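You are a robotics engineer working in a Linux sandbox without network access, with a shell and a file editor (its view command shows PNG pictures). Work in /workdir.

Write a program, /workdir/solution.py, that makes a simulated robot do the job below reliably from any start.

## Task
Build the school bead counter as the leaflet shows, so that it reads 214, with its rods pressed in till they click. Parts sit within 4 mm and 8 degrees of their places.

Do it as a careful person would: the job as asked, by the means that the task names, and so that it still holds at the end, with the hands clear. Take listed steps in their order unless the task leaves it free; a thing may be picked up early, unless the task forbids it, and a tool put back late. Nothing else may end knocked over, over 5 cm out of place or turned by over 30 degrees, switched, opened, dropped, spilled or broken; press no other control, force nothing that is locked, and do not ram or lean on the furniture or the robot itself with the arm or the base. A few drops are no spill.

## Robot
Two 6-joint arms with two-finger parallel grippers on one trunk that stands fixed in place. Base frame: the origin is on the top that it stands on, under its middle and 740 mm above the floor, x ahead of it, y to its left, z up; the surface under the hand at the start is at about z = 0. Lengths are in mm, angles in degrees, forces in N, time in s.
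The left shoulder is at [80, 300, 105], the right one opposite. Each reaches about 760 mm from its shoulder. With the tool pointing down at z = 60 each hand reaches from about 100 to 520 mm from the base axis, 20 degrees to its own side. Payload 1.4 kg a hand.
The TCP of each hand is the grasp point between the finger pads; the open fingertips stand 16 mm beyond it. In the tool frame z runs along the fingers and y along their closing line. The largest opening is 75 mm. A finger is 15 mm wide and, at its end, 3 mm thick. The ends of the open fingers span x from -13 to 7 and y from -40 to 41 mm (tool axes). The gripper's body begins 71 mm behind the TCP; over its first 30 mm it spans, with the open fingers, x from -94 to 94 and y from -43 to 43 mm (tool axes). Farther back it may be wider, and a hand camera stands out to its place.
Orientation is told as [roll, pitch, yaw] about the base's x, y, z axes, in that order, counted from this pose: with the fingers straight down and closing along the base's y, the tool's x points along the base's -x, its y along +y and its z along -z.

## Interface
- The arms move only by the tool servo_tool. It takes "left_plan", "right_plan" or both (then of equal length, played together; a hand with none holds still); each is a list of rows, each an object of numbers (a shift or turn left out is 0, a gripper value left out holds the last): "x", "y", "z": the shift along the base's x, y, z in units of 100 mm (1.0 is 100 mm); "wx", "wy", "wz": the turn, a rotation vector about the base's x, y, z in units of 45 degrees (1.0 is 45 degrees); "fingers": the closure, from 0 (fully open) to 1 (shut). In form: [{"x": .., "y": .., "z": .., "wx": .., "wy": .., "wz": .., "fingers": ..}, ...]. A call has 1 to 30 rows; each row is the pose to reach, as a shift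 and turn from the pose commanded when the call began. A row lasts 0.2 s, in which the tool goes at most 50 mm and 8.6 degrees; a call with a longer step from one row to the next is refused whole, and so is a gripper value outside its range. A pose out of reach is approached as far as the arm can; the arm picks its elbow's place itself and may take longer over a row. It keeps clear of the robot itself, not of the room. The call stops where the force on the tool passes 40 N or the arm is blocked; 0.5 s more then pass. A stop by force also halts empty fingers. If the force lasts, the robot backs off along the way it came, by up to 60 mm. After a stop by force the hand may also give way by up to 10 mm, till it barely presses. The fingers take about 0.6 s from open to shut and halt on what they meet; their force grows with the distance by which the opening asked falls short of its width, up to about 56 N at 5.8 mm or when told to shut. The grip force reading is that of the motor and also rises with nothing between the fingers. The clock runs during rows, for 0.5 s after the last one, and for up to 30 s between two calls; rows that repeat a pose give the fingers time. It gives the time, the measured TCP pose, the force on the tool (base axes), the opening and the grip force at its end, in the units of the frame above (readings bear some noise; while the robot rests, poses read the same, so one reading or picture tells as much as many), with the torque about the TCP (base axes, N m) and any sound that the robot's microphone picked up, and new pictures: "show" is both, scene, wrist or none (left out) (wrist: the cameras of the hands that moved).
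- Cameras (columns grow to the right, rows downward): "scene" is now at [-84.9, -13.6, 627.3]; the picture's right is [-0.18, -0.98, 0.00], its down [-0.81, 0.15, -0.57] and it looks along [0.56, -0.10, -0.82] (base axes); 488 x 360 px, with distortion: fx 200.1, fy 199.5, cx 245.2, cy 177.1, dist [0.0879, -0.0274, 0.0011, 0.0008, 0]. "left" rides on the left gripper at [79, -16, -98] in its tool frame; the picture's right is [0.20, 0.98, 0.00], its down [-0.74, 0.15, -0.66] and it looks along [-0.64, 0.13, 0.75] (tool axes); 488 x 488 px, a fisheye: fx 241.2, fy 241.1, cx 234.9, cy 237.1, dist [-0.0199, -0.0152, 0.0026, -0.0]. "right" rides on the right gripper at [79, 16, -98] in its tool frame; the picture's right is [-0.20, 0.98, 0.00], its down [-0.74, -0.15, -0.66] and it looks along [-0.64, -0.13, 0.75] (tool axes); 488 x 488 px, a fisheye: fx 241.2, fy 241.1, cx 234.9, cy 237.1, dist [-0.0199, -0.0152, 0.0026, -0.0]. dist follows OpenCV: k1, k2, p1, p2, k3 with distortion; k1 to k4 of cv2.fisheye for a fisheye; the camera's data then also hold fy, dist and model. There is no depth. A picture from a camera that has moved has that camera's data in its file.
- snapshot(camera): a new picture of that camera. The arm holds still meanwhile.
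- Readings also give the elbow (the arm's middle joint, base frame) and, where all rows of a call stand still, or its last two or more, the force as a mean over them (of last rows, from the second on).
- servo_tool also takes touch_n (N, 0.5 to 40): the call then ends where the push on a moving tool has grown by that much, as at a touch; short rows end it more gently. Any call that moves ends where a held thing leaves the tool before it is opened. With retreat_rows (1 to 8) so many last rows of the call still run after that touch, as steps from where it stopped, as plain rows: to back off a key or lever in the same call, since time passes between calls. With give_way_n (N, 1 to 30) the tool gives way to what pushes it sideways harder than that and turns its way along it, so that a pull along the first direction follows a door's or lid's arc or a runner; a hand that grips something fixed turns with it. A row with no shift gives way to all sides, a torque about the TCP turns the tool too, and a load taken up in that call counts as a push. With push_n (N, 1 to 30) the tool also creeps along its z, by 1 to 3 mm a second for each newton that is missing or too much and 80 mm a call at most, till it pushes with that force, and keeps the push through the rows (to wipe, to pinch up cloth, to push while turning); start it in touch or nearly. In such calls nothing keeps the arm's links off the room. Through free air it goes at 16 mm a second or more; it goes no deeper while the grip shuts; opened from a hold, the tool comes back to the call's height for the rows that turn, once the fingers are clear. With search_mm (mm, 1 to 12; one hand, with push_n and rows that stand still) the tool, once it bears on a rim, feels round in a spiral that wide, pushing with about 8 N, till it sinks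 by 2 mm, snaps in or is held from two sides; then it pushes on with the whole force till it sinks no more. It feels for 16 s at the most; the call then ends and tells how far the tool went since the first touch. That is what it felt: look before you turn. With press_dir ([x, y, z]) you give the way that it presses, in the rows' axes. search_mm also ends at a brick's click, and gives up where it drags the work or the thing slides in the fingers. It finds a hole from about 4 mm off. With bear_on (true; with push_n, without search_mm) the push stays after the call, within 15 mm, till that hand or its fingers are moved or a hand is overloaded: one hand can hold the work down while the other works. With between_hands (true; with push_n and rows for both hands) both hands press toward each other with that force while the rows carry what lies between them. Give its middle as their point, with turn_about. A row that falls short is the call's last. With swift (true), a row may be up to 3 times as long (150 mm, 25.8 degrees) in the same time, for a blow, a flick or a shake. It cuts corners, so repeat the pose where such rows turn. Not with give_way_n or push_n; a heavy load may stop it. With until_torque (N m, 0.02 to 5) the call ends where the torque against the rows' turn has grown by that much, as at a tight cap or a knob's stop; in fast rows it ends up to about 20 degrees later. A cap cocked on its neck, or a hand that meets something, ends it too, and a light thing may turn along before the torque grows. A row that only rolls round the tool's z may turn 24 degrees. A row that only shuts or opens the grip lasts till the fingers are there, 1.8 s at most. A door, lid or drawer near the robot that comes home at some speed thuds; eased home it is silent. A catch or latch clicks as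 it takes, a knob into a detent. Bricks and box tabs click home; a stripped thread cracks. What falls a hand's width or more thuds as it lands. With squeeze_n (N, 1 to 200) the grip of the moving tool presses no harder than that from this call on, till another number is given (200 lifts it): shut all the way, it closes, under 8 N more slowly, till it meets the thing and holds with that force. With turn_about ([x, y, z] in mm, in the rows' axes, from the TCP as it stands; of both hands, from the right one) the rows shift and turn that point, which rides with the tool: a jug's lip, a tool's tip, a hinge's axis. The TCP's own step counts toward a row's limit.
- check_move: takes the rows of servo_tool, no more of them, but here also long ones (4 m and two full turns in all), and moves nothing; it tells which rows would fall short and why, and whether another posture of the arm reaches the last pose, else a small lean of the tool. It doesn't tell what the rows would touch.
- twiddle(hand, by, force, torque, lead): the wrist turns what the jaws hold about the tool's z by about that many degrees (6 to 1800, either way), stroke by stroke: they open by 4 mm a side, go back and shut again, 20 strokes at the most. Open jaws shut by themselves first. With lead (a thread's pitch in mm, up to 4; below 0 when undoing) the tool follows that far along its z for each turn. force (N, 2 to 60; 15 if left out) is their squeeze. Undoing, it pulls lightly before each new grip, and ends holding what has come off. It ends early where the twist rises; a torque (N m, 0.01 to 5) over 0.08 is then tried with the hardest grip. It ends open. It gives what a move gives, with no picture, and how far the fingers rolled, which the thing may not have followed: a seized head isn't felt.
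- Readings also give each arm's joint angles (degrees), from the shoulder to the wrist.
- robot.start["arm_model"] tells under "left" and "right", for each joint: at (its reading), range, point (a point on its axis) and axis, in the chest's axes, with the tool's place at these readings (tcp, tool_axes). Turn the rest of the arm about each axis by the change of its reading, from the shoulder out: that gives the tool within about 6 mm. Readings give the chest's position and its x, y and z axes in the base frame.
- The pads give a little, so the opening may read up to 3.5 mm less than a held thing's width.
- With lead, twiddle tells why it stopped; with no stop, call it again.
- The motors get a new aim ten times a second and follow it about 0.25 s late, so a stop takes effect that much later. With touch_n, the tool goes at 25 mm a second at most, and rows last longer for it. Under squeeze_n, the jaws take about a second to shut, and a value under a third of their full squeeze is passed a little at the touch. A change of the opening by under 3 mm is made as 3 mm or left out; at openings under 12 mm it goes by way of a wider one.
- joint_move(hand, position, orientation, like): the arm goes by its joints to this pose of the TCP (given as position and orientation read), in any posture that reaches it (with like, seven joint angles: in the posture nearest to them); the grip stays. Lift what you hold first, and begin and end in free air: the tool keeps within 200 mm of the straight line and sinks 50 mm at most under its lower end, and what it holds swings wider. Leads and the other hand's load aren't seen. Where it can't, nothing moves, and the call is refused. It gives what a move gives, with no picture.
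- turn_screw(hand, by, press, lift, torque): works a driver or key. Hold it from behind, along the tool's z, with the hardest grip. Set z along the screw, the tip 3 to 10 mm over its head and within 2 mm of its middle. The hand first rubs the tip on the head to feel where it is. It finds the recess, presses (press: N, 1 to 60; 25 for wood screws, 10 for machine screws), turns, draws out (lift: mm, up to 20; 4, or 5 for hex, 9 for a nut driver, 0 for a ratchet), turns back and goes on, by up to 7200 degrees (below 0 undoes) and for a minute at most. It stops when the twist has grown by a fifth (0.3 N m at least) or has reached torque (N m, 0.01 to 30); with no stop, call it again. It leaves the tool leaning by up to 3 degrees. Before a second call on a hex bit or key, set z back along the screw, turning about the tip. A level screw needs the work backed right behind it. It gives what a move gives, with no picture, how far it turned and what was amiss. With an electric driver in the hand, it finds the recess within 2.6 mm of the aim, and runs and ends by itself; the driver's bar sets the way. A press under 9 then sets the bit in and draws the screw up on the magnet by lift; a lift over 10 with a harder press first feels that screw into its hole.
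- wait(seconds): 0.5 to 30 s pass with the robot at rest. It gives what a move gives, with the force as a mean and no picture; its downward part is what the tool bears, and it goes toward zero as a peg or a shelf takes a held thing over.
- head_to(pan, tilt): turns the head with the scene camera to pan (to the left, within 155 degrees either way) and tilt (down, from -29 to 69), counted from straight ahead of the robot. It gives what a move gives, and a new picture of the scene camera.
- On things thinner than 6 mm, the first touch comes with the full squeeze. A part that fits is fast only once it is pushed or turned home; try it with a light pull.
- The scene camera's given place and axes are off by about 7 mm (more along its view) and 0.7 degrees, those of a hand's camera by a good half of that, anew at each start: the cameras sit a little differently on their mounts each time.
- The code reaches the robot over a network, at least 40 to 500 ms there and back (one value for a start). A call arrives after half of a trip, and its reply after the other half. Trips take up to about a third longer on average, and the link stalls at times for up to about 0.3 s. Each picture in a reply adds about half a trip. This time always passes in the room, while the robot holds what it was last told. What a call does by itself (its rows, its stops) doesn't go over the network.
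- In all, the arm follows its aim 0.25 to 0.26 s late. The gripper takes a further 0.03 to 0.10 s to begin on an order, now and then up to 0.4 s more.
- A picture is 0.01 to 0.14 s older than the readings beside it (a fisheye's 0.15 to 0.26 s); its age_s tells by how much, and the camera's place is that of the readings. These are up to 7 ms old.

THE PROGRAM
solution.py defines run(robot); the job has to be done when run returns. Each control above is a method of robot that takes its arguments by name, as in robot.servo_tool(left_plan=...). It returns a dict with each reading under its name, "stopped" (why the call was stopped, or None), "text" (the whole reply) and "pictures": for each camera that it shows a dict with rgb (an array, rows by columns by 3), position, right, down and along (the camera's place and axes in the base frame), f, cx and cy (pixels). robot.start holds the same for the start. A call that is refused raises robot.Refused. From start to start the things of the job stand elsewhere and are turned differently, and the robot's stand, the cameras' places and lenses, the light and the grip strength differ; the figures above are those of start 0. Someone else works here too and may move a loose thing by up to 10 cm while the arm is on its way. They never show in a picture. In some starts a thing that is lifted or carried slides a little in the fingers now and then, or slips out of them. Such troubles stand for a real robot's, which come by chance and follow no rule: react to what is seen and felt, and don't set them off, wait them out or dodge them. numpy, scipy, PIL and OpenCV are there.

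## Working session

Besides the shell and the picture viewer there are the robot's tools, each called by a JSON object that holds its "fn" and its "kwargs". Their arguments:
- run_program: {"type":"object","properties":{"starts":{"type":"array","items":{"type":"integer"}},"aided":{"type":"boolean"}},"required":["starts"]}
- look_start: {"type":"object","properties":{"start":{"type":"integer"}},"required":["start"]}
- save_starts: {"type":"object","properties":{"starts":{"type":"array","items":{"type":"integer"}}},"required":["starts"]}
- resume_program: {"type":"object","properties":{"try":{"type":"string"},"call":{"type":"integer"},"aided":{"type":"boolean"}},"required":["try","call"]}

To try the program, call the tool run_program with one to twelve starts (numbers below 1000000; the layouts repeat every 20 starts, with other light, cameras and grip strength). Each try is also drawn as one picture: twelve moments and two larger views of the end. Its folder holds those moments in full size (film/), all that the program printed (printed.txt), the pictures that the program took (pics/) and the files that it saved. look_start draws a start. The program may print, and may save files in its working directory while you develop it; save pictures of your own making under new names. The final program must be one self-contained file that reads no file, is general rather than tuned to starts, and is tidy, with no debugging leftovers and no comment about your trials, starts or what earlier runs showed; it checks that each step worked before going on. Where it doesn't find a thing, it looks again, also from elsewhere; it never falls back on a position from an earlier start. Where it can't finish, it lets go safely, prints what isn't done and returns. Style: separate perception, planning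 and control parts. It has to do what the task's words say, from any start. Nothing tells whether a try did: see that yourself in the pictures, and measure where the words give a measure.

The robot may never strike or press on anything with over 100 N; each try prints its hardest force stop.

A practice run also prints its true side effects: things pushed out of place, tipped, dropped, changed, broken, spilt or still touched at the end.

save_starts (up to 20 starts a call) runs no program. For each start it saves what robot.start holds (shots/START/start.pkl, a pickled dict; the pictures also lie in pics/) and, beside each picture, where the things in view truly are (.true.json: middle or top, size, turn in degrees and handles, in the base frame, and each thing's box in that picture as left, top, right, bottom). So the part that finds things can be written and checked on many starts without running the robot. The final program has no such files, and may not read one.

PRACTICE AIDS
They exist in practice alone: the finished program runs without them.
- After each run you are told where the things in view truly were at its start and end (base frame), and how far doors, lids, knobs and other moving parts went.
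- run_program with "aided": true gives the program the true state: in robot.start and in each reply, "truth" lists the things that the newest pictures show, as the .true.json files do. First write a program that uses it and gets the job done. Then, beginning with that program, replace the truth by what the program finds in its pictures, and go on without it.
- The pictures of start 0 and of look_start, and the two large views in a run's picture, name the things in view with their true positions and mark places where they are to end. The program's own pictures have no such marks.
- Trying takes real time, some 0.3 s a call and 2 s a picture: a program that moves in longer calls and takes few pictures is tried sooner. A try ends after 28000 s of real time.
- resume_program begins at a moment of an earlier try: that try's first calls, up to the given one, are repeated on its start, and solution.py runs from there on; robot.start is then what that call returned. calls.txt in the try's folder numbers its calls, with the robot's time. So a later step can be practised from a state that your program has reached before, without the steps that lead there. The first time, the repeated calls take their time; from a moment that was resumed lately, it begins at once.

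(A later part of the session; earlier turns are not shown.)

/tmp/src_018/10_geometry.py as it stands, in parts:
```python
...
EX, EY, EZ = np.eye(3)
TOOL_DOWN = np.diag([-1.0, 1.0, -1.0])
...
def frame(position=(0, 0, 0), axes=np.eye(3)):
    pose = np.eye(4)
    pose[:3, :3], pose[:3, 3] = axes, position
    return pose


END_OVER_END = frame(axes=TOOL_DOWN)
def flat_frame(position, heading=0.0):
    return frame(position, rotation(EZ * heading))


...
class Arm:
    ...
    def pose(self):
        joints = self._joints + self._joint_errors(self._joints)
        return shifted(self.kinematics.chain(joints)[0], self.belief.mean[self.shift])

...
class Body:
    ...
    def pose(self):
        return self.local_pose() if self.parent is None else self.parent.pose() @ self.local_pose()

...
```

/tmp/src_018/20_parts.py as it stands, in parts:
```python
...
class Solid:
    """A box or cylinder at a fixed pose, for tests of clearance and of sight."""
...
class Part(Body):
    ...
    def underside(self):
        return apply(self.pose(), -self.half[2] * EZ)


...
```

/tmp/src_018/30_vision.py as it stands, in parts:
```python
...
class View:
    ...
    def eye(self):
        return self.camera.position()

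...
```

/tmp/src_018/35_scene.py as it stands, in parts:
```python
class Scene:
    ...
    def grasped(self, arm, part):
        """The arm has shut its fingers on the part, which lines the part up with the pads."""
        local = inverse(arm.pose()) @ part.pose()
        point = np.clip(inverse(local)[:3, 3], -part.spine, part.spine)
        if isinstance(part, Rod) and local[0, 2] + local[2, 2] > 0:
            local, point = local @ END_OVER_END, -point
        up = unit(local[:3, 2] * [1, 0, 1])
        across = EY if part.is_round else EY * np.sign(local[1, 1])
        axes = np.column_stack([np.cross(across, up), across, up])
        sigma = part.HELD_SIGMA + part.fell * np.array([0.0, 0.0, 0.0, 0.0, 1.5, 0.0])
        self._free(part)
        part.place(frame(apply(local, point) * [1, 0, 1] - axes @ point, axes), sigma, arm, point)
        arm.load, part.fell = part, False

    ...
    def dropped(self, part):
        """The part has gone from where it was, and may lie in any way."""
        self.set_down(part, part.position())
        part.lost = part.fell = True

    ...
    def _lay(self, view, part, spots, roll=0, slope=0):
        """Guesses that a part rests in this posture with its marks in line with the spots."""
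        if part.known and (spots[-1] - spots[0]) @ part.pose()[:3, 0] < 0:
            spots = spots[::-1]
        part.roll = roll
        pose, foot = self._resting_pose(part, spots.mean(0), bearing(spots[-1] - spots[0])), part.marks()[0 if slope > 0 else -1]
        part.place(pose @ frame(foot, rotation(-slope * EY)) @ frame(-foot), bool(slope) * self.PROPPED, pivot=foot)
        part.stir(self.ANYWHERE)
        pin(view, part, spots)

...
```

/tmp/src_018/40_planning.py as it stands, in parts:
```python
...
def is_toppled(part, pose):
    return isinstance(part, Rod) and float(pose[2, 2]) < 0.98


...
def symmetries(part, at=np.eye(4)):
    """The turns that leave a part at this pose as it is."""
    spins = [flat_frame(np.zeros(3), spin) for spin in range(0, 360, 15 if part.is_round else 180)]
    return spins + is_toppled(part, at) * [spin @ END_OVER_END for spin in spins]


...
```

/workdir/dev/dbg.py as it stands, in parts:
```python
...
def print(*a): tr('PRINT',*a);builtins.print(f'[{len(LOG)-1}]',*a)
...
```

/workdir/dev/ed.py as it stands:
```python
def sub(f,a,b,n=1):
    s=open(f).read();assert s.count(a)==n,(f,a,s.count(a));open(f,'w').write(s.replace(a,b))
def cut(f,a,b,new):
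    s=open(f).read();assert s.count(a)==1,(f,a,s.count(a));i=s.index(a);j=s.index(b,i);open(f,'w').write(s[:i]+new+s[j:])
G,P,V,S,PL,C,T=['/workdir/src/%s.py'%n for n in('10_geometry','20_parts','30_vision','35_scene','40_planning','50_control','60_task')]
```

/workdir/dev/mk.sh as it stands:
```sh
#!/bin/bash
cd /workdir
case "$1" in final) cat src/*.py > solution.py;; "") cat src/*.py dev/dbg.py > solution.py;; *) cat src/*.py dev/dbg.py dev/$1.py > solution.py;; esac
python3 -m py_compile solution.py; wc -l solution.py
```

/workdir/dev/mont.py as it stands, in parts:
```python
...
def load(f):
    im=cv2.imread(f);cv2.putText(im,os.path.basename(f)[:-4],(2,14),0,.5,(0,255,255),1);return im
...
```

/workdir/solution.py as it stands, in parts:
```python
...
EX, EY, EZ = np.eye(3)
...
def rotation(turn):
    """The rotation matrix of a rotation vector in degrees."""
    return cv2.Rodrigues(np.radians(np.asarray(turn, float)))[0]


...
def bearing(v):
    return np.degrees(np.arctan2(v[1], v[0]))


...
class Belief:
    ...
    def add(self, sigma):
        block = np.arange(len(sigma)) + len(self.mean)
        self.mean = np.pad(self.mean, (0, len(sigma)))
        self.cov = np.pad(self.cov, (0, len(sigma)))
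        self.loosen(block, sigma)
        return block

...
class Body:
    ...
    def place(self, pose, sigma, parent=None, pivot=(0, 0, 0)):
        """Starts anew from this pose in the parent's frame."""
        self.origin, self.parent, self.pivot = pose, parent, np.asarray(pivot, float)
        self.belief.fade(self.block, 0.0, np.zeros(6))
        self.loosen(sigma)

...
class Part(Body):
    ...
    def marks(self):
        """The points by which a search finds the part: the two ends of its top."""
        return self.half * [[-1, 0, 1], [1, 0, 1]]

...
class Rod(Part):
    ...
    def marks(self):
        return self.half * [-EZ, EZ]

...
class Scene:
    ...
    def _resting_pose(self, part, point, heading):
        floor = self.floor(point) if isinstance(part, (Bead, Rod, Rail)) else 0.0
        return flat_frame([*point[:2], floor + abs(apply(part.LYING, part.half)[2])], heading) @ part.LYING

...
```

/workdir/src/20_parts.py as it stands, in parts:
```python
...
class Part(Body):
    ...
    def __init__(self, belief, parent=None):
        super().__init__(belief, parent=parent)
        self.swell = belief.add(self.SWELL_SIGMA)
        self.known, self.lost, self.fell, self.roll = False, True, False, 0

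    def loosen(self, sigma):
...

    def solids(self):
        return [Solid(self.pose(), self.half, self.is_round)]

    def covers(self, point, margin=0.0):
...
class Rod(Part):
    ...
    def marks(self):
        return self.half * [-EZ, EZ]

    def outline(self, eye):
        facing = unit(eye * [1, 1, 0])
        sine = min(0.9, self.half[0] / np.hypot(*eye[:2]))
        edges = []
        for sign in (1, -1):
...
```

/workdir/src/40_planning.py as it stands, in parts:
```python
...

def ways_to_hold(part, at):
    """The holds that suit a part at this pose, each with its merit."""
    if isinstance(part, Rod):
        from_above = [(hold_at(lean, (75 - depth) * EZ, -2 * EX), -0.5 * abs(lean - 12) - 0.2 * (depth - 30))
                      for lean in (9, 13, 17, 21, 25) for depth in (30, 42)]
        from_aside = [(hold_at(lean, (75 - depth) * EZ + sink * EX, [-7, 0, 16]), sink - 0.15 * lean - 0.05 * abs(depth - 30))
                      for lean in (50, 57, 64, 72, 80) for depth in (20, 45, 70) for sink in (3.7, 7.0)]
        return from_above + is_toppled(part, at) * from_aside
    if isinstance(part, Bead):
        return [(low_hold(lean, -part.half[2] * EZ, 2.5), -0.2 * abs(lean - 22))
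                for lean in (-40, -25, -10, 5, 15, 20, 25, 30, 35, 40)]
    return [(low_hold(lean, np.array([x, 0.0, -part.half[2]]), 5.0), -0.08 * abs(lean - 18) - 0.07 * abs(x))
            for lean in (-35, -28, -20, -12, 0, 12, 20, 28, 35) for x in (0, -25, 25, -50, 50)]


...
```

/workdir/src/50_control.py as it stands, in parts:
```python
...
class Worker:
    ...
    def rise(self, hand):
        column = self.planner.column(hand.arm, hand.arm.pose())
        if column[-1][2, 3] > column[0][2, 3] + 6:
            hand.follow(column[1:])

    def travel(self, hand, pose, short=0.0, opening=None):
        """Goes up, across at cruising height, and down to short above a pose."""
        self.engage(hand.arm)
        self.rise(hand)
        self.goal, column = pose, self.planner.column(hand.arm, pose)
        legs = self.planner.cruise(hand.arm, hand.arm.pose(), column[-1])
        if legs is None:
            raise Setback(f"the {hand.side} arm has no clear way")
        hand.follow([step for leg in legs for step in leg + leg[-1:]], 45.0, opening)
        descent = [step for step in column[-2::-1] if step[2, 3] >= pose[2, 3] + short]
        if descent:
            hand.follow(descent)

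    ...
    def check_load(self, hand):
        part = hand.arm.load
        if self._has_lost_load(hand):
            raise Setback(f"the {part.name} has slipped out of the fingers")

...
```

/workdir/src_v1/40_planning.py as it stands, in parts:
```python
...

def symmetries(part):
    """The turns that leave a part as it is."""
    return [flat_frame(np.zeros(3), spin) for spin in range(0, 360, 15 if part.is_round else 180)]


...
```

```bash
cd /workdir; awk -F'[][ ]' '$2>=217 && $2<=262' runs/020_start70/trace.txt | cut -c1-230 | head -30
```

```text
[219 383s] look G*95 B99/r87/r98/Y95 bt99 G94 G92 | B [ 247.8 -184.8   15. ] e[ 1.8 -2.8  0. ] | G [ 308.9 -187.3  193.1] e[ 2.9 -3.3 -0.9] held [-0.4  0.  -0.4 -0.  -0.1  0. ]
[219 383s] PRINT FAULT green bead near [ 308.9 -187.3  193.1]
[220 386s] HEARD thud STOP None
[221 388s] PRINT threading a green bead: fault
[225 390s] overview [('B', [248.0, -185.0]), ('bt', [218.0, 48.0]), ('rt', [219.0, -425.0]), ('RL', [188.0, -424.0]), ('G', [192.0, 183.0]), ('G', [246.0, 71.0]), ('G', [246.0, 23.0])]
[226 394s] lookout r [ 259. -196.  213.] L20 d-18 m9 at [ 308.8 -187.3   36.5]
[227 394s] look B97/r82/r88/r91/Y99 bt99 rt99/H99 RL99 G99 G98 G99 G!5 G99 | G [ 307.9 -189.8   36.5] e[ 1.9 -3.8 -0.5] seat [-0.1 -0.   0.   0.  -0.   0. ]
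[228 394s] look B99/r90/r87/r92/Y99/G99 bt99 rt99/H99 RL99 G99 G98 | G [ 307.9 -189.8   36.5] e[ 1.9 -3.8 -0.5] seat [-0.1 -0.   0.   0.   0.   0. ]
[228 394s] == threading a green bead
[229 394s] chosen Grip r [240.  17.  22.] L40 d-15 m42 78.6 [10.0] rejected 0
[229 394s] PICK green bead r [240.  17.  22.] L40 d-15 m42 o 50
[232 403s] look bt99 G69 G99 G90 | G [245.7  23.4  10.5] e[ 4.7 -2.6 -0.5]
[234 406s] look bt95 G88 G92 G91 | G [245.4  23.4  10.5] e[ 4.4 -2.6 -0.5]
[238 412s] grasped 32.0 [ 1.   0.  13.1] [-36.9  -0.  -43.8]
[239 412s] chosen Stance r [ 300. -193.  177.] L40 d1 m40 25.7 None rejected 0
[242 419s] look G*94 B99/r90/r97/Y82/G99 bt99 G99 | B [ 247.8 -184.8   15. ] e[ 1.8 -2.8  0. ] | G [ 306.4 -187.4  193.7] e[ 1.4 -4.4 -0.3] held [-0.6  0.  -0.3 -0.   0.5  0. ]
[244 421s] look G*97 B99/r89/r96/Y99/G99 bt99 G99 | B [ 247.7 -184.8   15. ] e[ 1.7 -2.8  0. ] | G [ 305.6 -191.3  185. ] e[ 1.6 -4.3  0. ] held [-0.7  0.  -0.3 -0.1  0.2  0.1]
[246 424s] look G*94 B99/r92/r99/Y99/G99 bt99 G99 | B [ 247.7 -184.5   15. ] e[ 1.7 -2.5  0. ] | G [ 306.5 -190.9  170.7] e[ 0.5 -2.9  0.7] held [-0.7  0.1 -0.3 -0.1  0.1  0.1]
[252 432s] push 0 rest [0.2 0.6 1.8] F [ 0.7  0.2 -0.2] w 32.0
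[252 432s] entered [ -0.2  -0.7 -13.1]
[253 434s] push 0 rest [-0.8  0.3  1.4] F [-0.3 -0.1 -1.2] w 32.0
[257 438s] look B99/r93/r97/G99/G99 bt99 G99 | G [ 307.5 -189.1   49.6] e[ 2.5 -3.1 -0.4] seat [ 0.2 -0.7  0.1  0.   0.   0. ]
[257 438s] == threading a green bead
[258 438s] chosen Grip r [242.  69.  23.] L20 d-34 m46 81.2 [10.0] rejected 0
[258 438s] PICK green bead r [242.  69.  23.] L20 d-34 m46 o 50
[261 448s] look bt98 G83 G96 | G [246.5  71.7  10.5] e[ 5.5 -2.3 -0.5]
```

```bash
cd /workdir; python3 - <<'E'
import pickle
L=pickle.load(open('runs/020_start72/log.pkl','rb'))
for i in (70,94,112,121,134,157):
    T=L[i][2].get('truth') or []
    T=T.get('things',T) if isinstance(T,dict) else T
    print(i,[(t['centre'],t['tilt']) for t in T if 'rod' in t['name'] and 'tray' not in t['name']])
E
python3 - <<'E'
import cv2,glob,pickle,os,numpy as np
R='/workdir/runs/020_start72'
L=pickle.load(open(R+'/log.pkl','rb'))
PNG=dict(zip([i for i,l in enumerate(L) if i and l[2].get('pictures')],[f for f in sorted(glob.glob(R+'/pics/*.png'),key=lambda f:int(os.path.basename(f).split('_')[0])) if '/000_' not in f]))
ims=[cv2.resize(cv2.imread(PNG[i]),None,fx=1.5,fy=1.5,interpolation=cv2.INTER_CUBIC) for i in (96,100,102,112)]
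cv2.imwrite('/workdir/view/a.png',np.vstack([np.hstack(ims[:2]),np.hstack(ims[2:])]))
E
```

```text
70 [([246.0, -146.0, 85.0], 0), ([190.0, -168.0, 85.0], 0), ([303.0, -435.0, 81.0], 0)]
94 [([246.0, -146.0, 85.0], 0), ([190.0, -168.0, 85.0], 0), ([228.0, -416.0, 25.0], 99)]
112 [([246.0, -146.0, 85.0], 0), ([190.0, -168.0, 85.0], 0), ([301.0, -434.0, 124.0], 178)]
121 [([246.0, -146.0, 85.0], 0), ([190.0, -168.0, 85.0], 0), ([304.0, -435.0, 81.0], 180)]
134 [([246.0, -146.0, 85.0], 0), ([190.0, -168.0, 85.0], 0), ([137.0, -182.0, 162.0], 172)]
157 [([246.0, -146.0, 85.0], 0), ([190.0, -168.0, 85.0], 0), ([134.0, -190.0, 85.0], 180)]
```

View /workdir/view/a.png

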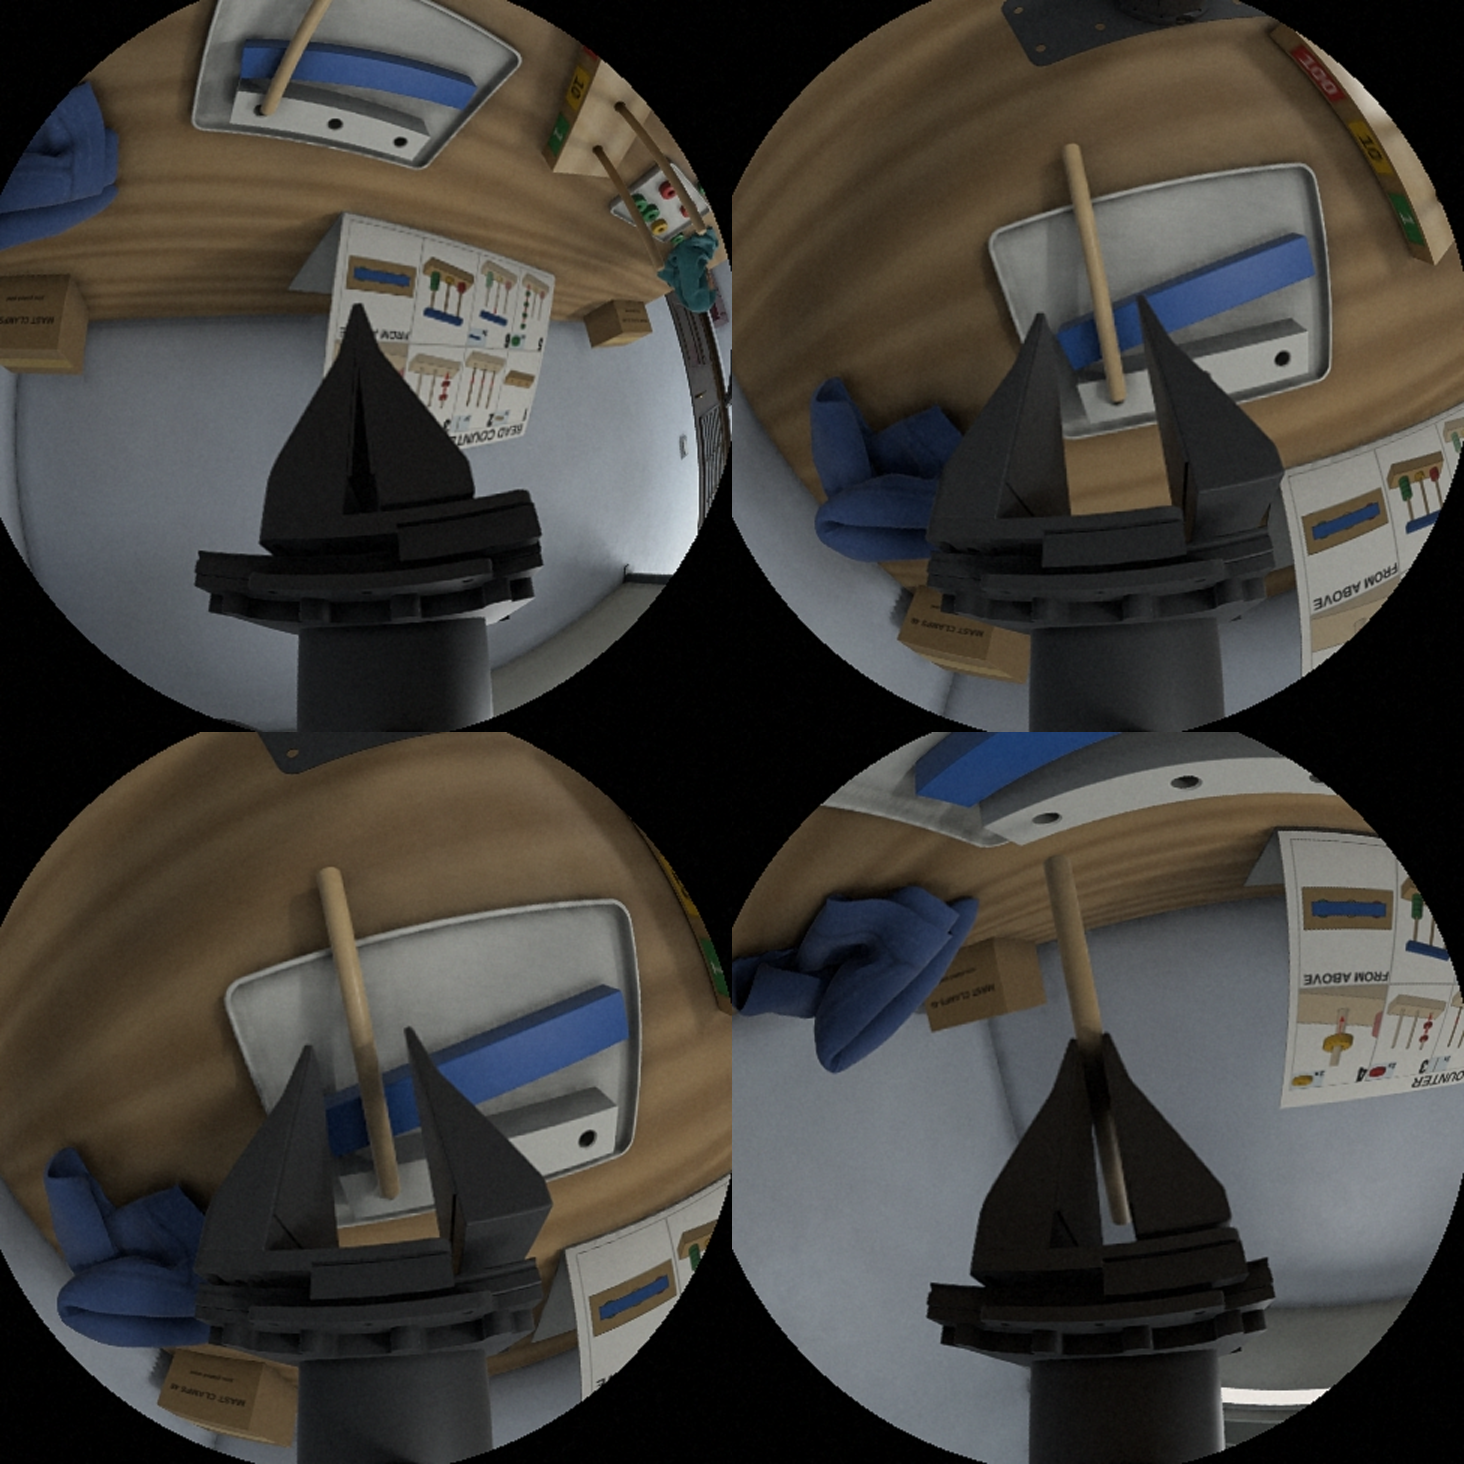

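```bash
cd /workdir; grep -n "END_OVER_END\|symmetries\|is_toppled" src/*.py; cat src/10_geometry.py
```

```text
src/10_geometry.py:58:END_OVER_END = frame(axes=TOOL_DOWN)
src/35_scene.py:60:            local, point = local @ END_OVER_END, -point
src/40_planning.py:71:def is_toppled(part, pose):
src/40_planning.py:82:        return from_above + is_toppled(part, at) * from_aside
src/40_planning.py:90:def symmetries(part, at=np.eye(4)):
src/40_planning.py:93:    return spins + is_toppled(part, at) * [spin @ END_OVER_END for spin in spins]
src/40_planning.py:111:        return [(spin, 0.0) for spin in symmetries(part)]
src/40_planning.py:131:                for spin in symmetries(rail) for tilt in (0, -3, 3, -6, 6) if not rail.roll]
src/40_planning.py:145:                for spin in symmetries(rail) for tip in tips]
src/40_planning.py:252:            for turn in symmetries(part, at) if onward else []:
"""Builds the school bead counter so that it reads 214.

The program has four parts:
  models      the arms' kinematics and errors, and the shapes of the parts;
  perception  finds the parts and fits their outlines, which also calibrates arms and cameras;
  planning    chooses grips and ways that are within reach and clear of other things;
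  control     moves the hands and runs the leaflet's steps, checking each one.
Lengths are in mm, angles in degrees, forces in N; poses are 4 x 4 matrices.
"""
import contextlib
import functools
import itertools

import cv2
import numpy as np
from scipy import ndimage

# ======================================================================================
# Geometry
# ======================================================================================

EX, EY, EZ = np.eye(3)
TOOL_DOWN = np.diag([-1.0, 1.0, -1.0])
WIDEST = 75.0


def unit(v):
    return v / (np.linalg.norm(v, axis=-1, keepdims=True) + 1e-12)


def wrap(angle):
    return (angle + 180.0) % 360.0 - 180.0


def rotation(turn):
    """The rotation matrix of a rotation vector in degrees."""
    return cv2.Rodrigues(np.radians(np.asarray(turn, float)))[0]


def turn_of(matrix):
    """The rotation vector, in degrees, of a rotation matrix."""
    skew = np.array([matrix[2, 1] - matrix[1, 2], matrix[0, 2] - matrix[2, 0], matrix[1, 0] - matrix[0, 1]])
    return unit(skew) * np.degrees(np.arctan2(np.linalg.norm(skew), np.trace(matrix[:3, :3]) - 1))


def turn_between(a, b):
    """The shortest rotation vector that takes direction a to direction b."""
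    axis = np.cross(a, b)
    return unit(axis) * np.degrees(np.arctan2(np.linalg.norm(axis), np.dot(a, b)))


def frame(position=(0, 0, 0), axes=np.eye(3)):
    pose = np.eye(4)
    pose[:3, :3], pose[:3, 3] = axes, position
    return pose


END_OVER_END = frame(axes=TOOL_DOWN)


def flat_frame(position, heading=0.0):
    return frame(position, rotation(EZ * heading))


def inverse(pose):
    return frame(-pose[:3, :3].T @ pose[:3, 3], pose[:3, :3].T)


def apply(pose, points):
    return np.asarray(points, float) @ pose[:3, :3].T + pose[:3, 3]


def shifted(pose, shift):
    return frame(pose[:3, 3] + shift, pose[:3, :3])


def between(a, b, share):
    """The pose a share of the straight way from pose a to pose b."""
    turn = turn_of(b[:3, :3] @ a[:3, :3].T)
    return frame(a[:3, 3] + share * (b[:3, 3] - a[:3, 3]), rotation(share * turn) @ a[:3, :3])


def gap_between(a, b):
    """The distance and the angle from pose a to pose b."""
    return np.linalg.norm(b[:3, 3] - a[:3, 3]), np.linalg.norm(turn_of(b[:3, :3] @ a[:3, :3].T))


def bearing(v):
    return np.degrees(np.arctan2(v[1], v[0]))


def direction(heading):
    return rotation(EZ * heading) @ EX


def attitude(heading, lean):
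    """Tool axes with a level closing line and the fingers leaning from straight down toward heading."""
    return rotation(EZ * heading) @ rotation(-EY * lean) @ TOOL_DOWN


def ring(radius, z, count):
    angles = np.linspace(0, 2 * np.pi, count, endpoint=False)
    return np.c_[radius * np.cos(angles), radius * np.sin(angles), np.full(count, float(z))]


def motions(twists, point):
    """How a point moves with each of the twists: 3 x n."""
    return twists[:3] + np.cross(twists[3:].T, point).T


def shift_twists(axes):
    """The twists (6 x n, about the base frame's origin) of 1 mm along each of the axes (n x 3)."""
    return np.vstack([axes.T, np.zeros_like(axes.T)])


def turn_twists(axes, points):
    """The twists of one degree about each of the axes through the points."""
    return np.radians(np.vstack([np.cross(points, axes).T, axes.T]))


# ======================================================================================
# Models: what is believed about arms, cameras and parts
# ======================================================================================

class Belief:
    """One Gaussian over all errors of arms and cameras and all poses of parts."""

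    def __init__(self):
        self.mean = np.zeros(0)
        self.cov = np.zeros((0, 0))

    def add(self, sigma):
        block = np.arange(len(sigma)) + len(self.mean)
        self.mean = np.pad(self.mean, (0, len(sigma)))
        self.cov = np.pad(self.cov, (0, len(sigma)))
        self.loosen(block, sigma)
        return block

    def fade(self, block, keep, sigma):
        """Keeps only a share of what is known about a block and makes up the rest with sigma."""
        self.mean[block] *= keep
        self.cov[block, :] *= keep
        self.cov[:, block] *= keep
        self.loosen(block, np.sqrt(1 - keep ** 2) * np.asarray(sigma))

    def loosen(self, block, sigma, ways=None):
        """Adds doubt of sigma along each entry of a block, or else along each column of ways."""
        modes = (np.eye(len(block)) if ways is None else ways) * sigma
        self.cov[np.ix_(block, block)] += modes @ modes.T

    def freeze(self, block):
        """Takes the present values of a block as exact."""
        self.correct(self.save(), np.eye(len(self.mean))[block], np.zeros(len(block)), np.full(len(block), 1e6))

    def save(self):
        return self.mean.copy(), self.cov.copy()

    def restore(self, saved):
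        self.mean, self.cov = saved[0].copy(), saved[1].copy()

    def correct(self, prior, jacobian, miss, weight):
        """One iteration of a Kalman update of the saved prior; miss is measured less predicted."""
        mean, cov = prior
        used = np.flatnonzero(np.abs(jacobian).sum(0))
        jacobian = jacobian[:, used]
        information = jacobian.T @ (jacobian * weight[:, None])
        pull = jacobian.T @ (weight * (miss + jacobian @ (self.mean - mean)[used]))
        gain = cov[:, used] @ np.linalg.inv(np.eye(len(used)) + information @ cov[np.ix_(used, used)])
        self.mean = mean + gain @ pull
        cov = cov - gain @ information @ cov[used, :]
        self.cov = (cov + cov.T) / 2


class Kinematics:
    """Closed-form kinematics of one arm: a turning foot, three pitch joints, a side joint and a roll."""
    SHOULDER = np.array([20.0, 0.0, 105.0])
    UPPER_ARM = np.array([0.0, 0.0, 264.0])
    FOREARM = np.array([-60.0, 0.0, 245.0])
    WRIST = np.array([0.0, 0.0, 74.0])
    HAND = np.array([-44.0, 0.0, -165.5])
    LOW = np.array([-145.0, -88.0, 28.0, -88.0, -88.0, -118.0])
    HIGH = np.array([145.0, 118.0, 175.0, 88.0, 88.0, 118.0])

    def __init__(self, foot):
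        self.foot = np.array([foot[0], foot[1], 0.0])

    def chain(self, joints):
        """The tool's pose, and a point on and the direction of each joint's axis."""
        yaw = rotation(EZ * joints[0])
        upper, fore, wrist = (yaw @ rotation(EY * pitch) for pitch in np.cumsum(joints[1:4]))
        shoulder = self.foot + yaw @ self.SHOULDER
        elbow = shoulder + upper @ self.UPPER_ARM
        knuckle = elbow + fore @ self.FOREARM
        centre = knuckle + wrist @ self.WRIST
        side = wrist @ TOOL_DOWN @ rotation(EX * joints[4])
        roll = side @ rotation(EZ * joints[5])
        points = np.array([self.foot, shoulder, elbow, knuckle, centre, centre])
        axes = np.array([EZ, yaw[:, 1], yaw[:, 1], yaw[:, 1], side[:, 0], side[:, 2]])
        return frame(centre + roll @ self.HAND, roll @ TOOL_DOWN), points, axes

    def joints(self, pose):
        """Joint angles for a pose; beyond the arm's reach the elbow comes out straight."""
        roll = pose[:3, :3] @ TOOL_DOWN
        centre = pose[:3, 3] - roll @ self.HAND - self.foot
        yaw = bearing(centre)
        local = rotation(-EZ * yaw) @ roll
        pitch = np.degrees(np.arctan2(local[0, 2], local[2, 2]))
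        span = rotation(-EZ * yaw) @ centre + rotation(EY * pitch) @ self.WRIST - self.SHOULDER
        upper, fore, reach = (np.linalg.norm(v) for v in (self.UPPER_ARM, self.FOREARM, span))
        bend = np.arccos(np.clip((reach ** 2 - upper ** 2 - fore ** 2) / (2 * upper * fore), -1, 1))
        lead = np.arctan2(fore * np.sin(bend), upper + fore * np.cos(bend))
        shoulder = np.degrees(np.arctan2(span[0], span[2]) - lead)
        elbow = np.degrees(bend - np.arctan2(self.FOREARM[0], self.FOREARM[2]))
        return np.array([yaw, shoulder, elbow, wrap(pitch + 180 - shoulder - elbow),
                         np.degrees(np.arcsin(np.clip(-local[1, 2], -1, 1))), bearing(local[1, 1::-1])])

    def margin(self, joints):
        """Degrees left to the nearest joint limit."""
        return min((joints - self.LOW).min(), (self.HIGH - joints).min())


class Arm:
    """Where a hand truly is, given its readings: joint offsets, sag, play and a constant shift."""
    OFFSET_SIGMA = np.array([0.8, 1.2, 1.2, 3.0, 3.0, 2.5])
    SLACK_SIGMA = np.array([0.07, 0.07, 0.1, 0.15, 0.15, 0.15])
    SAG = np.array([0.1, 0.1, 0.3])
    SAG_SIGMA = np.array([0.08, 0.12, 0.3])
    LINK_WEIGHTS = np.array([14.0, 10.0, 13.0])
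    PLAY = 0.13

    def __init__(self, belief, side, foot, reading):
        self.belief, self.side = belief, side
        self.kinematics = Kinematics(foot)
        self.foot = self.kinematics.foot
        self.offset = belief.add(self.OFFSET_SIGMA)
        self.slack = belief.add(self.SLACK_SIGMA)
        self.sag = belief.add(self.SAG_SIGMA)
        self.play = belief.add([0.08])
        self.shift = belief.add([12.0, 12.0, 8.0])
        self.reading = reading
        self.opening = WIDEST
        self.load = None
        self.swing = 0.0
        self._joints = self.kinematics.joints(reading)

    def moved_to(self, reading):
        """Takes a new reading; what was known of the passing errors fades with the way gone."""
        joints = self.kinematics.joints(reading)
        travel = joints - self._joints
        self.swing = np.clip(self.swing + travel[0] / self.PLAY, -1, 1)
        self.belief.fade(self.slack, np.exp(-np.abs(travel).max() / 25), self.SLACK_SIGMA)
        self.reading, self._joints = reading, joints

    def _loads(self, joints):
        """Gravity's torque (N m) on the three pitch joints."""
        tool, points, axes = self.kinematics.chain(joints)
        out = np.cross(axes[1], EZ)
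        reach = np.append(points[1:4] @ out, tool[:3, 3] @ out) / 1000
        middles = (reach[:-1] + reach[1:]) / 2
        return np.array([self.LINK_WEIGHTS[i:] @ (middles[i:] - reach[i]) for i in range(3)])

    def _joint_errors(self, joints):
        mean = self.belief.mean
        errors = mean[self.offset] + mean[self.slack]
        errors[0] -= (self.PLAY + mean[self.play][0]) * self.swing
        errors[1:4] += (self.SAG + mean[self.sag]) * self._loads(joints)
        return errors

    def pose(self):
        joints = self._joints + self._joint_errors(self._joints)
        return shifted(self.kinematics.chain(joints)[0], self.belief.mean[self.shift])

    def twists(self):
        """How the true pose changes with each entry of the belief."""
        _, points, axes = self.kinematics.chain(self._joints + self._joint_errors(self._joints))
        turns = turn_twists(axes, points + self.belief.mean[self.shift])
        twists = np.zeros((6, len(self.belief.mean)))
        twists[:, self.offset] = twists[:, self.slack] = turns
        twists[:, self.sag] = turns[:, 1:4] * self._loads(self._joints)
        twists[:, self.play] = -turns[:, :1] * self.swing
        twists[:, self.shift] = shift_twists(np.eye(3))
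        return twists

    def joints_for(self, pose):
        """The joint readings at which the hand truly has this pose."""
        joints = self.kinematics.joints(shifted(pose, -self.belief.mean[self.shift]))
        return joints - self._joint_errors(joints)

    def reading_for(self, pose):
        return self.kinematics.chain(self.joints_for(pose))[0]

    def margin(self, pose):
        """Degrees left to the nearest joint limit at this true pose."""
        joints = self.kinematics.joints(shifted(pose, -self.belief.mean[self.shift]))
        return self.kinematics.margin(joints - self.belief.mean[self.offset])


class Body:
    """A rigid thing whose pose, in its parent's frame or else the base frame, is part of the belief."""

    def __init__(self, belief, pose=np.eye(4), sigma=np.zeros(6), parent=None):
        self.belief = belief
        self.block = belief.add(np.zeros(6))
        self.origin, self.parent, self.pivot = pose, parent, np.zeros(3)
        self.loosen(sigma)

    def place(self, pose, sigma, parent=None, pivot=(0, 0, 0)):
        """Starts anew from this pose in the parent's frame."""
        self.origin, self.parent, self.pivot = pose, parent, np.asarray(pivot, float)
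        self.belief.fade(self.block, 0.0, np.zeros(6))
        self.loosen(sigma)

    def loosen(self, sigma):
        """Adds doubt: three shifts along the body's axes, and three turns about them through its pivot."""
        axes = self.local_pose()[:3, :3].T
        turns = np.vstack([np.radians(np.cross(self.pivot @ axes, axes)).T, axes.T])
        self.belief.loosen(self.block, np.asarray(sigma, float), np.hstack([shift_twists(axes), turns]))

    def local_pose(self):
        change = self.belief.mean[self.block]
        return frame(self.origin[:3, 3] + change[:3], rotation(change[3:]) @ self.origin[:3, :3])

    def pose(self):
        return self.local_pose() if self.parent is None else self.parent.pose() @ self.local_pose()

    def position(self):
        return self.pose()[:3, 3]

    def twists(self):
        if self.parent is None:
            axes, twists = np.eye(3), np.zeros((6, len(self.belief.mean)))
        else:
            axes, twists = self.parent.pose()[:3, :3].T, self.parent.twists()
        twists[:, self.block] = np.hstack([shift_twists(axes), turn_twists(axes, self.position())])
        return twists
```

```bash
cd /workdir; python3 - <<'E'
import sys;sys.path.insert(0,'dev')
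from ed import *
sub(G,"END_OVER_END = frame(axes=TOOL_DOWN)\n\n\n","")
sub(S,"""        if isinstance(part, Rod) and local[0, 2] + local[2, 2] > 0:
            local, point = local @ END_OVER_END, -point
""","")
cut(PL,"def is_toppled(part, pose):","def ways_to_hold","")
sub(PL,"return from_above + is_toppled(part, at) * from_aside","return from_above + from_aside if at[2, 2] < 0.98 else from_above")
sub(PL,'''def symmetries(part, at=np.eye(4)):
    """The turns that leave a part at this pose as it is."""
    spins = [flat_frame(np.zeros(3), spin) for spin in range(0, 360, 15 if part.is_round else 180)]
    return spins + is_toppled(part, at) * [spin @ END_OVER_END for spin in spins]
''','''def symmetries(part):
    """The turns that leave a part as it is."""
    return [flat_frame(np.zeros(3), spin) for spin in range(0, 360, 15 if part.is_round else 180)]
''')
sub(PL,"symmetries(part, at) if onward","symmetries(part) if onward")
sub(P,'''    def solids(self):
        return [Solid(self.pose(), self.half, self.is_round)]
''','''    def way_round(self, middle):
        """The likely direction from the first mark to the last, if the part has come to lie about this middle."""
        return self.pose()[:3, 0]

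    def solids(self):
        return [Solid(self.pose(), self.half, self.is_round)]
''')
sub(P,'''        return self.half * [-EZ, EZ]
''','''        return self.half * [-EZ, EZ]

    def way_round(self, middle):
        """Both ends look alike, but only the foot clicks in; a rod topples away from where its foot was."""
        return middle - self.fell_from
''')
sub(P,"self.known, self.lost, self.fell, self.roll = False, True, False, 0","self.known, self.lost, self.fell, self.roll = False, True, False, 0\n        self.fell_from = np.zeros(3)")
sub(S,"(spots[-1] - spots[0]) @ part.pose()[:3, 0] < 0","(spots[-1] - spots[0]) @ part.way_round(spots.mean(0)) < 0")
sub(S,'''may lie in any way."""
''','''may lie in any way."""
        part.fell_from = part.underside()
''')
sub(C,"""        self.rise(hand)
        self.goal, column""","""        self.rise(hand)
        self.check_load(hand)
        self.goal, column""")
E
grep -n "_lay" -A9 src/35_scene.py | head -14; dev/mk.sh; cd dev; python3 rp.py 020_start72 90 104 | cut -c1-50,200-
```

```text
231:    def _lay(self, view, part, spots, roll=0, slope=0):
232-        """Guesses that a part rests in this posture with its marks in line with the spots."""
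233-        if part.known and (spots[-1] - spots[0]) @ part.way_round(spots.mean(0)) < 0:
234-            spots = spots[::-1]
235-        part.roll = roll
236-        pose, foot = self._resting_pose(part, spots.mean(0), bearing(spots[-1] - spots[0])), part.marks()[0 if slope > 0 else -1]
237-        part.place(pose @ frame(foot, rotation(-slope * EY)) @ frame(-foot), bool(slope) * self.PROPPED, pivot=foot)
238-        part.stir(self.ANYWHERE)
239-        pin(view, part, spots)
240-
--
276:        guesses = [functools.partial(self._lay, view, part, spots) for spots in places]
277-        if part.fell and view.fingers is not None:
278-            seated = [(functools.partial(host.attach, part, hole, *perch), 0.12) for host in (self.holder, self.base)
2698 solution.py
[90] overview
[92] rt97/H99 RL96 r!15 r!16 r!21 r!39 r!41 r!7 r!
[94] rt99/H99 RL96 r!8 r!10 r!31 r!46 r!29 r84 r87
[96] B97/r86/r90 rt90/H99 RL94 r96 | r e[-3.3 11.7
[100] B99 rt99/H99 RL97 r88 | r e[-3.9 11.3 -0.9]
[102] rt98/H98 RL97 r91 | r e[-3.7 11.2 -1. ]
```

```bash
cd /workdir; python3 - <<'E'
import sys;sys.path.insert(0,'dev')
from ed import *
sub(S,"""        pose, foot = self._resting_pose(part, spots.mean(0), bearing(spots[-1] - spots[0])), part.marks()[0 if slope > 0 else -1]
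        part.place(pose @ frame(foot, rotation(-slope * EY)) @ frame(-foot), bool(slope) * self.PROPPED, pivot=foot)
""","""        pose = self._resting_pose(part, spots.mean(0), bearing(spots[-1] - spots[0]))
        low_end = part.marks()[0 if slope > 0 else -1]
        propped = pose @ frame(low_end, rotation(-slope * EY)) @ frame(-low_end)
        part.place(propped, bool(slope) * self.PROPPED, pivot=low_end)
""")
E
dev/mk.sh final; python3 - <<'E'
import ast,re,collections
s=open('/workdir/solution.py').read();t=ast.parse(s)
defs=set()
for n in ast.walk(t):
    if isinstance(n,(ast.FunctionDef,ast.ClassDef)): defs.add(n.name)
    if isinstance(n,ast.Name) and isinstance(n.ctx,ast.Store): defs.add(n.id)
    if isinstance(n,ast.Attribute) and isinstance(n.ctx,ast.Store): defs.add(n.attr)
loads=collections.Counter()
for n in ast.walk(t):
    if isinstance(n,ast.Name) and isinstance(n.ctx,ast.Load): loads[n.id]+=1
    if isinstance(n,ast.Attribute) and isinstance(n.ctx,ast.Load): loads[n.attr]+=1
print('unused',sorted(d for d in defs if not loads[d]))
for f in ast.walk(t):
    if isinstance(f,ast.FunctionDef):
        used={n.id for n in ast.walk(f) if isinstance(n,ast.Name) and isinstance(n.ctx,ast.Load)}
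        st={n.id for n in ast.walk(f) if isinstance(n,ast.Name) and isinstance(n.ctx,ast.Store)}
        un=[a.arg for a in f.args.args if a.arg not in used and a.arg!='self']+[x for x in st-used if x!='_']
        if un: print(f.name,f.lineno,un)
L=s.split('\n')
print(collections.Counter(min(len(l)//5*5,140) for l in L if len(l)>115))
for i,l in enumerate(L):
    if len(l)>120: print(i+1,len(l))
E
python3 -m pyflakes solution.py 2>&1 | head; python3 -m pycodestyle --max-line-length=130 solution.py 2>&1 | head -3
```

```text
2575 solution.py
unused ['_', 'run', 'turn_between']
outline 451 ['eye']
way_round 459 ['middle']
perches_for 720 ['part', 'hole']
outline 745 ['eye']
Counter({120: 33, 115: 25, 125: 12, 130: 4, 135: 3})
357 122
507 131
517 122
523 128
667 121
724 135
757 125
831 123
973 122
1028 121
1144 121
1166 126
1167 130
1185 123
1226 127
1410 122
1455 123
1508 135
1524 135
1599 124
1636 126
1750 127
1779 126
1799 122
1818 125
1821 125
1836 129
1856 122
1862 133
1874 123
1877 126
1891 124
1907 122
2067 126
2243 131
2277 124
2334 123
2364 122
2511 121
python3.13: No module named pyflakes
python3.13: No module named pycodestyle
```

```bash
cd /workdir; grep -n turn_between dev/*.py | head -3; for f in src/*.py; do awk -v f=$(basename $f .py) 'length>120 {print f":"FNR": "$0}' $f; done
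```

```text
dev/e3.py:37:            A=attitude(10,20);ax=A@rod.local_pose()[:3,2];A=rotation(turn_between(ax,EZ))@A
dev/e4.py:37:            A=attitude(10,LE);ax=A@rod.local_pose()[:3,2];A=rotation(turn_between(ax,EZ))@A
dev/e4.py:61:            A=attitude(25,LE);ax=A@bead.local_pose()[:3,2];A=rotation(turn_between(ax,rod.pose()[:3,2]))@A
20_parts:25:     outward = np.outer(np.cos(np.radians(angles)), np.cross(across, sight)) + np.outer(np.sin(np.radians(angles)), across)
20_parts:175:             return [self.hole_of(column) for column, (colour, _) in enumerate(COLUMNS) if colour == part.colour and all(self.rods)]
20_parts:185:         return foot + (part.half[2] if isinstance(part, Rod) else 2 * Rod.half[2] + part.half[2] - part.SOCKET_DEPTH) * EZ
20_parts:191:         cocked = (self.mouth(hole)[2] - self.HOLE_DEPTH + 2 * Rod.half[2] - self.place_for(part, hole)[2], [2, 2, 3, 20, 20, 0])
20_parts:335:         """The edges of the top, and the lower edges of the sides that show broadly: at a slant these mirror the room."""
20_parts:392:         rod.place(frame(self.mouth(hole) + (rod.half[2] - self.HOLE_DEPTH) * EZ), [0.4, 0.4, 0.3, 0.8, 0.8, 0.0], self, -rod.half * EZ)
20_parts:425:                   for z, back, thick in ((16.3, -7.3, 3.3), (-11.0, -32.0, 8.0), (-53.0, -72.0, 25.0), (-66.0, -88.0, 25.0))]
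30_vision:71:                 dense = np.vstack([(cloud[:, None] * share + cloud * (1 - share)).reshape(-1, 3) for share in (0.25, 0.5)])
30_vision:213:             sharp = cv2.blur(np.minimum(np.abs(cv2.blur(change, tuple(min(n, 5) for n in box))).max(2), 0.25), box) / 0.25
30_vision:268:             free = [(surprise(chosen + [(i, j)]), (i, j)) for i, j in pairs if all(i != a and j != b for a, b in chosen)]
30_vision:384:         return [outline for outline in (Outline(view, part, *screens(part)) for part in parts) if len(outline.local) > 3]
30_vision:406:             belief.correct(prior, np.vstack([outline.jacobian() for outline in outlines]), np.hstack(miss), np.hstack(weight))
30_vision:407:     supports = {outline.part: outline.support(hits) for outline, hits in zip(outlines, on_edge) if len(hits) >= LEAST_SAMPLES - 3}
30_vision:425:     """The roll of a fallen rail, as told by dark sockets in its top or, if it lies on its side, in the side that shows."""
30_vision:466:     return [(point * [1, 1, 0], depth[np.all(plan.points == point, -1)][0]) for point in plan.peaks(depth, least, 1.6 * least)]
35_scene:184:         """Fits a part with what it carries; returns those whose outlines lie on edges, or None where too little shows."""
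35_scene:229:         return np.clip(middle[:2] - reach, WORK_LOW, WORK_HIGH - 50), np.clip(middle[:2] + reach, WORK_LOW + 50, WORK_HIGH)
35_scene:282:             lying = [(functools.partial(guess, roll, slope), handicap) for guess in guesses for roll, slope, handicap in part.POSTURES]
35_scene:298:         bare = [spots for spots in places if all(cloth.distance(np.linspace(*spots, 9)).min() > 0 for cloth in self.heaps + self.hems)]
40_planning:39:     return np.vstack([spheres_along(points[i], points[i + 1], radius, 35)[1:] for i, radius in ((1, 36), (2, 45), (3, 45))])
40_planning:76:         from_aside = [(hold_at(lean, (75 - depth) * EZ + sink * EX, [-7, 0, 16]), sink - 0.15 * lean - 0.05 * abs(depth - 30))
40_planning:190:         self.feet = {arm: [Solid(frame(arm.foot + z * EZ), [radius, radius, 50.0], True) for z, radius in ((0, 40), (100, 55))]
40_planning:219:         closing = [moved_spheres(pose, gripper_spheres(arm.side, width)) for width in np.arange(2 * part.half[1], opening, 6)]
40_planning:239:         return [Stance(arm, seat, turn, score) for score, turn in self._turns(arm, arm.load, arm.load.local_pose(), seat)]
40_planning:258:             return clearance(spheres, self.fixtures, 100.0) / 3 + clearance(spheres, solids, 20.0) - np.linalg.norm(way) / 15
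40_planning:261:             gaps = [clearance(spheres_along(start, start + share * way, bead.half[0], 5.0), solids, 3.0) for share in (0, 1)]
40_planning:276:                 scores = (self._rate(arm, part, shifted(drag.pose(-4.0), share * way), 20.0, 0, solids) for share in (0, 0.5, 1))
40_planning:296:         """Seats where a part can wait: free holes of the holder for a rod, else roomy spots on the table or in a tray."""
40_planning:302:         for x, y, heading in itertools.product(range(120, 341, 20), range(-400, 301, 20), range(0, 1 if part.is_round else 180, 30)):
40_planning:314:         """A few resting places at which a part can be gripped anew so that it reaches the seat, or else be tipped over."""
40_planning:317:         handy = (place for place in self.resting_places(part)[:15] if any(self.grips(part, [seat], place.pose(-place.depth))))
40_planning:331:                 yield score - abs(turn) / 25 - lean / 10 - self._dislike(arm, pose, self.failed_at + self.looked_from), pose
40_planning:347:         """Poses from this one up to cruising height, leaning and moving outward as far as the wrist and the foot need."""
50_control:71:             reply = self.robot.servo_tool(**{self.side + "_plan": [{**row, **grip} for row in rows_between(self.aim, batch)]})
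50_control:247:         return any(self.inspect(part, target) for target in [near, near - 90 * EX] * part.known + self.planner.search_points(near))
50_control:281:         """A grip on one of the parts that brings it to the seat, or else a grip or drag that takes it to a better place."""
50_control:338:         stance = next(filter(None, (self.first_in_reach(self.planner.stances(hand.arm, place)) for place in places)), None)
50_control:368:         """Brings one of the parts high over the seat, with a change of grip on the way if need be; returns the stance."""
60_task:92:             if apply(rail.local_pose(), [base.PITCH * EX, -base.PITCH * EX])[:, 2].max() < base.place_for(rail)[2] + 3.5:
```

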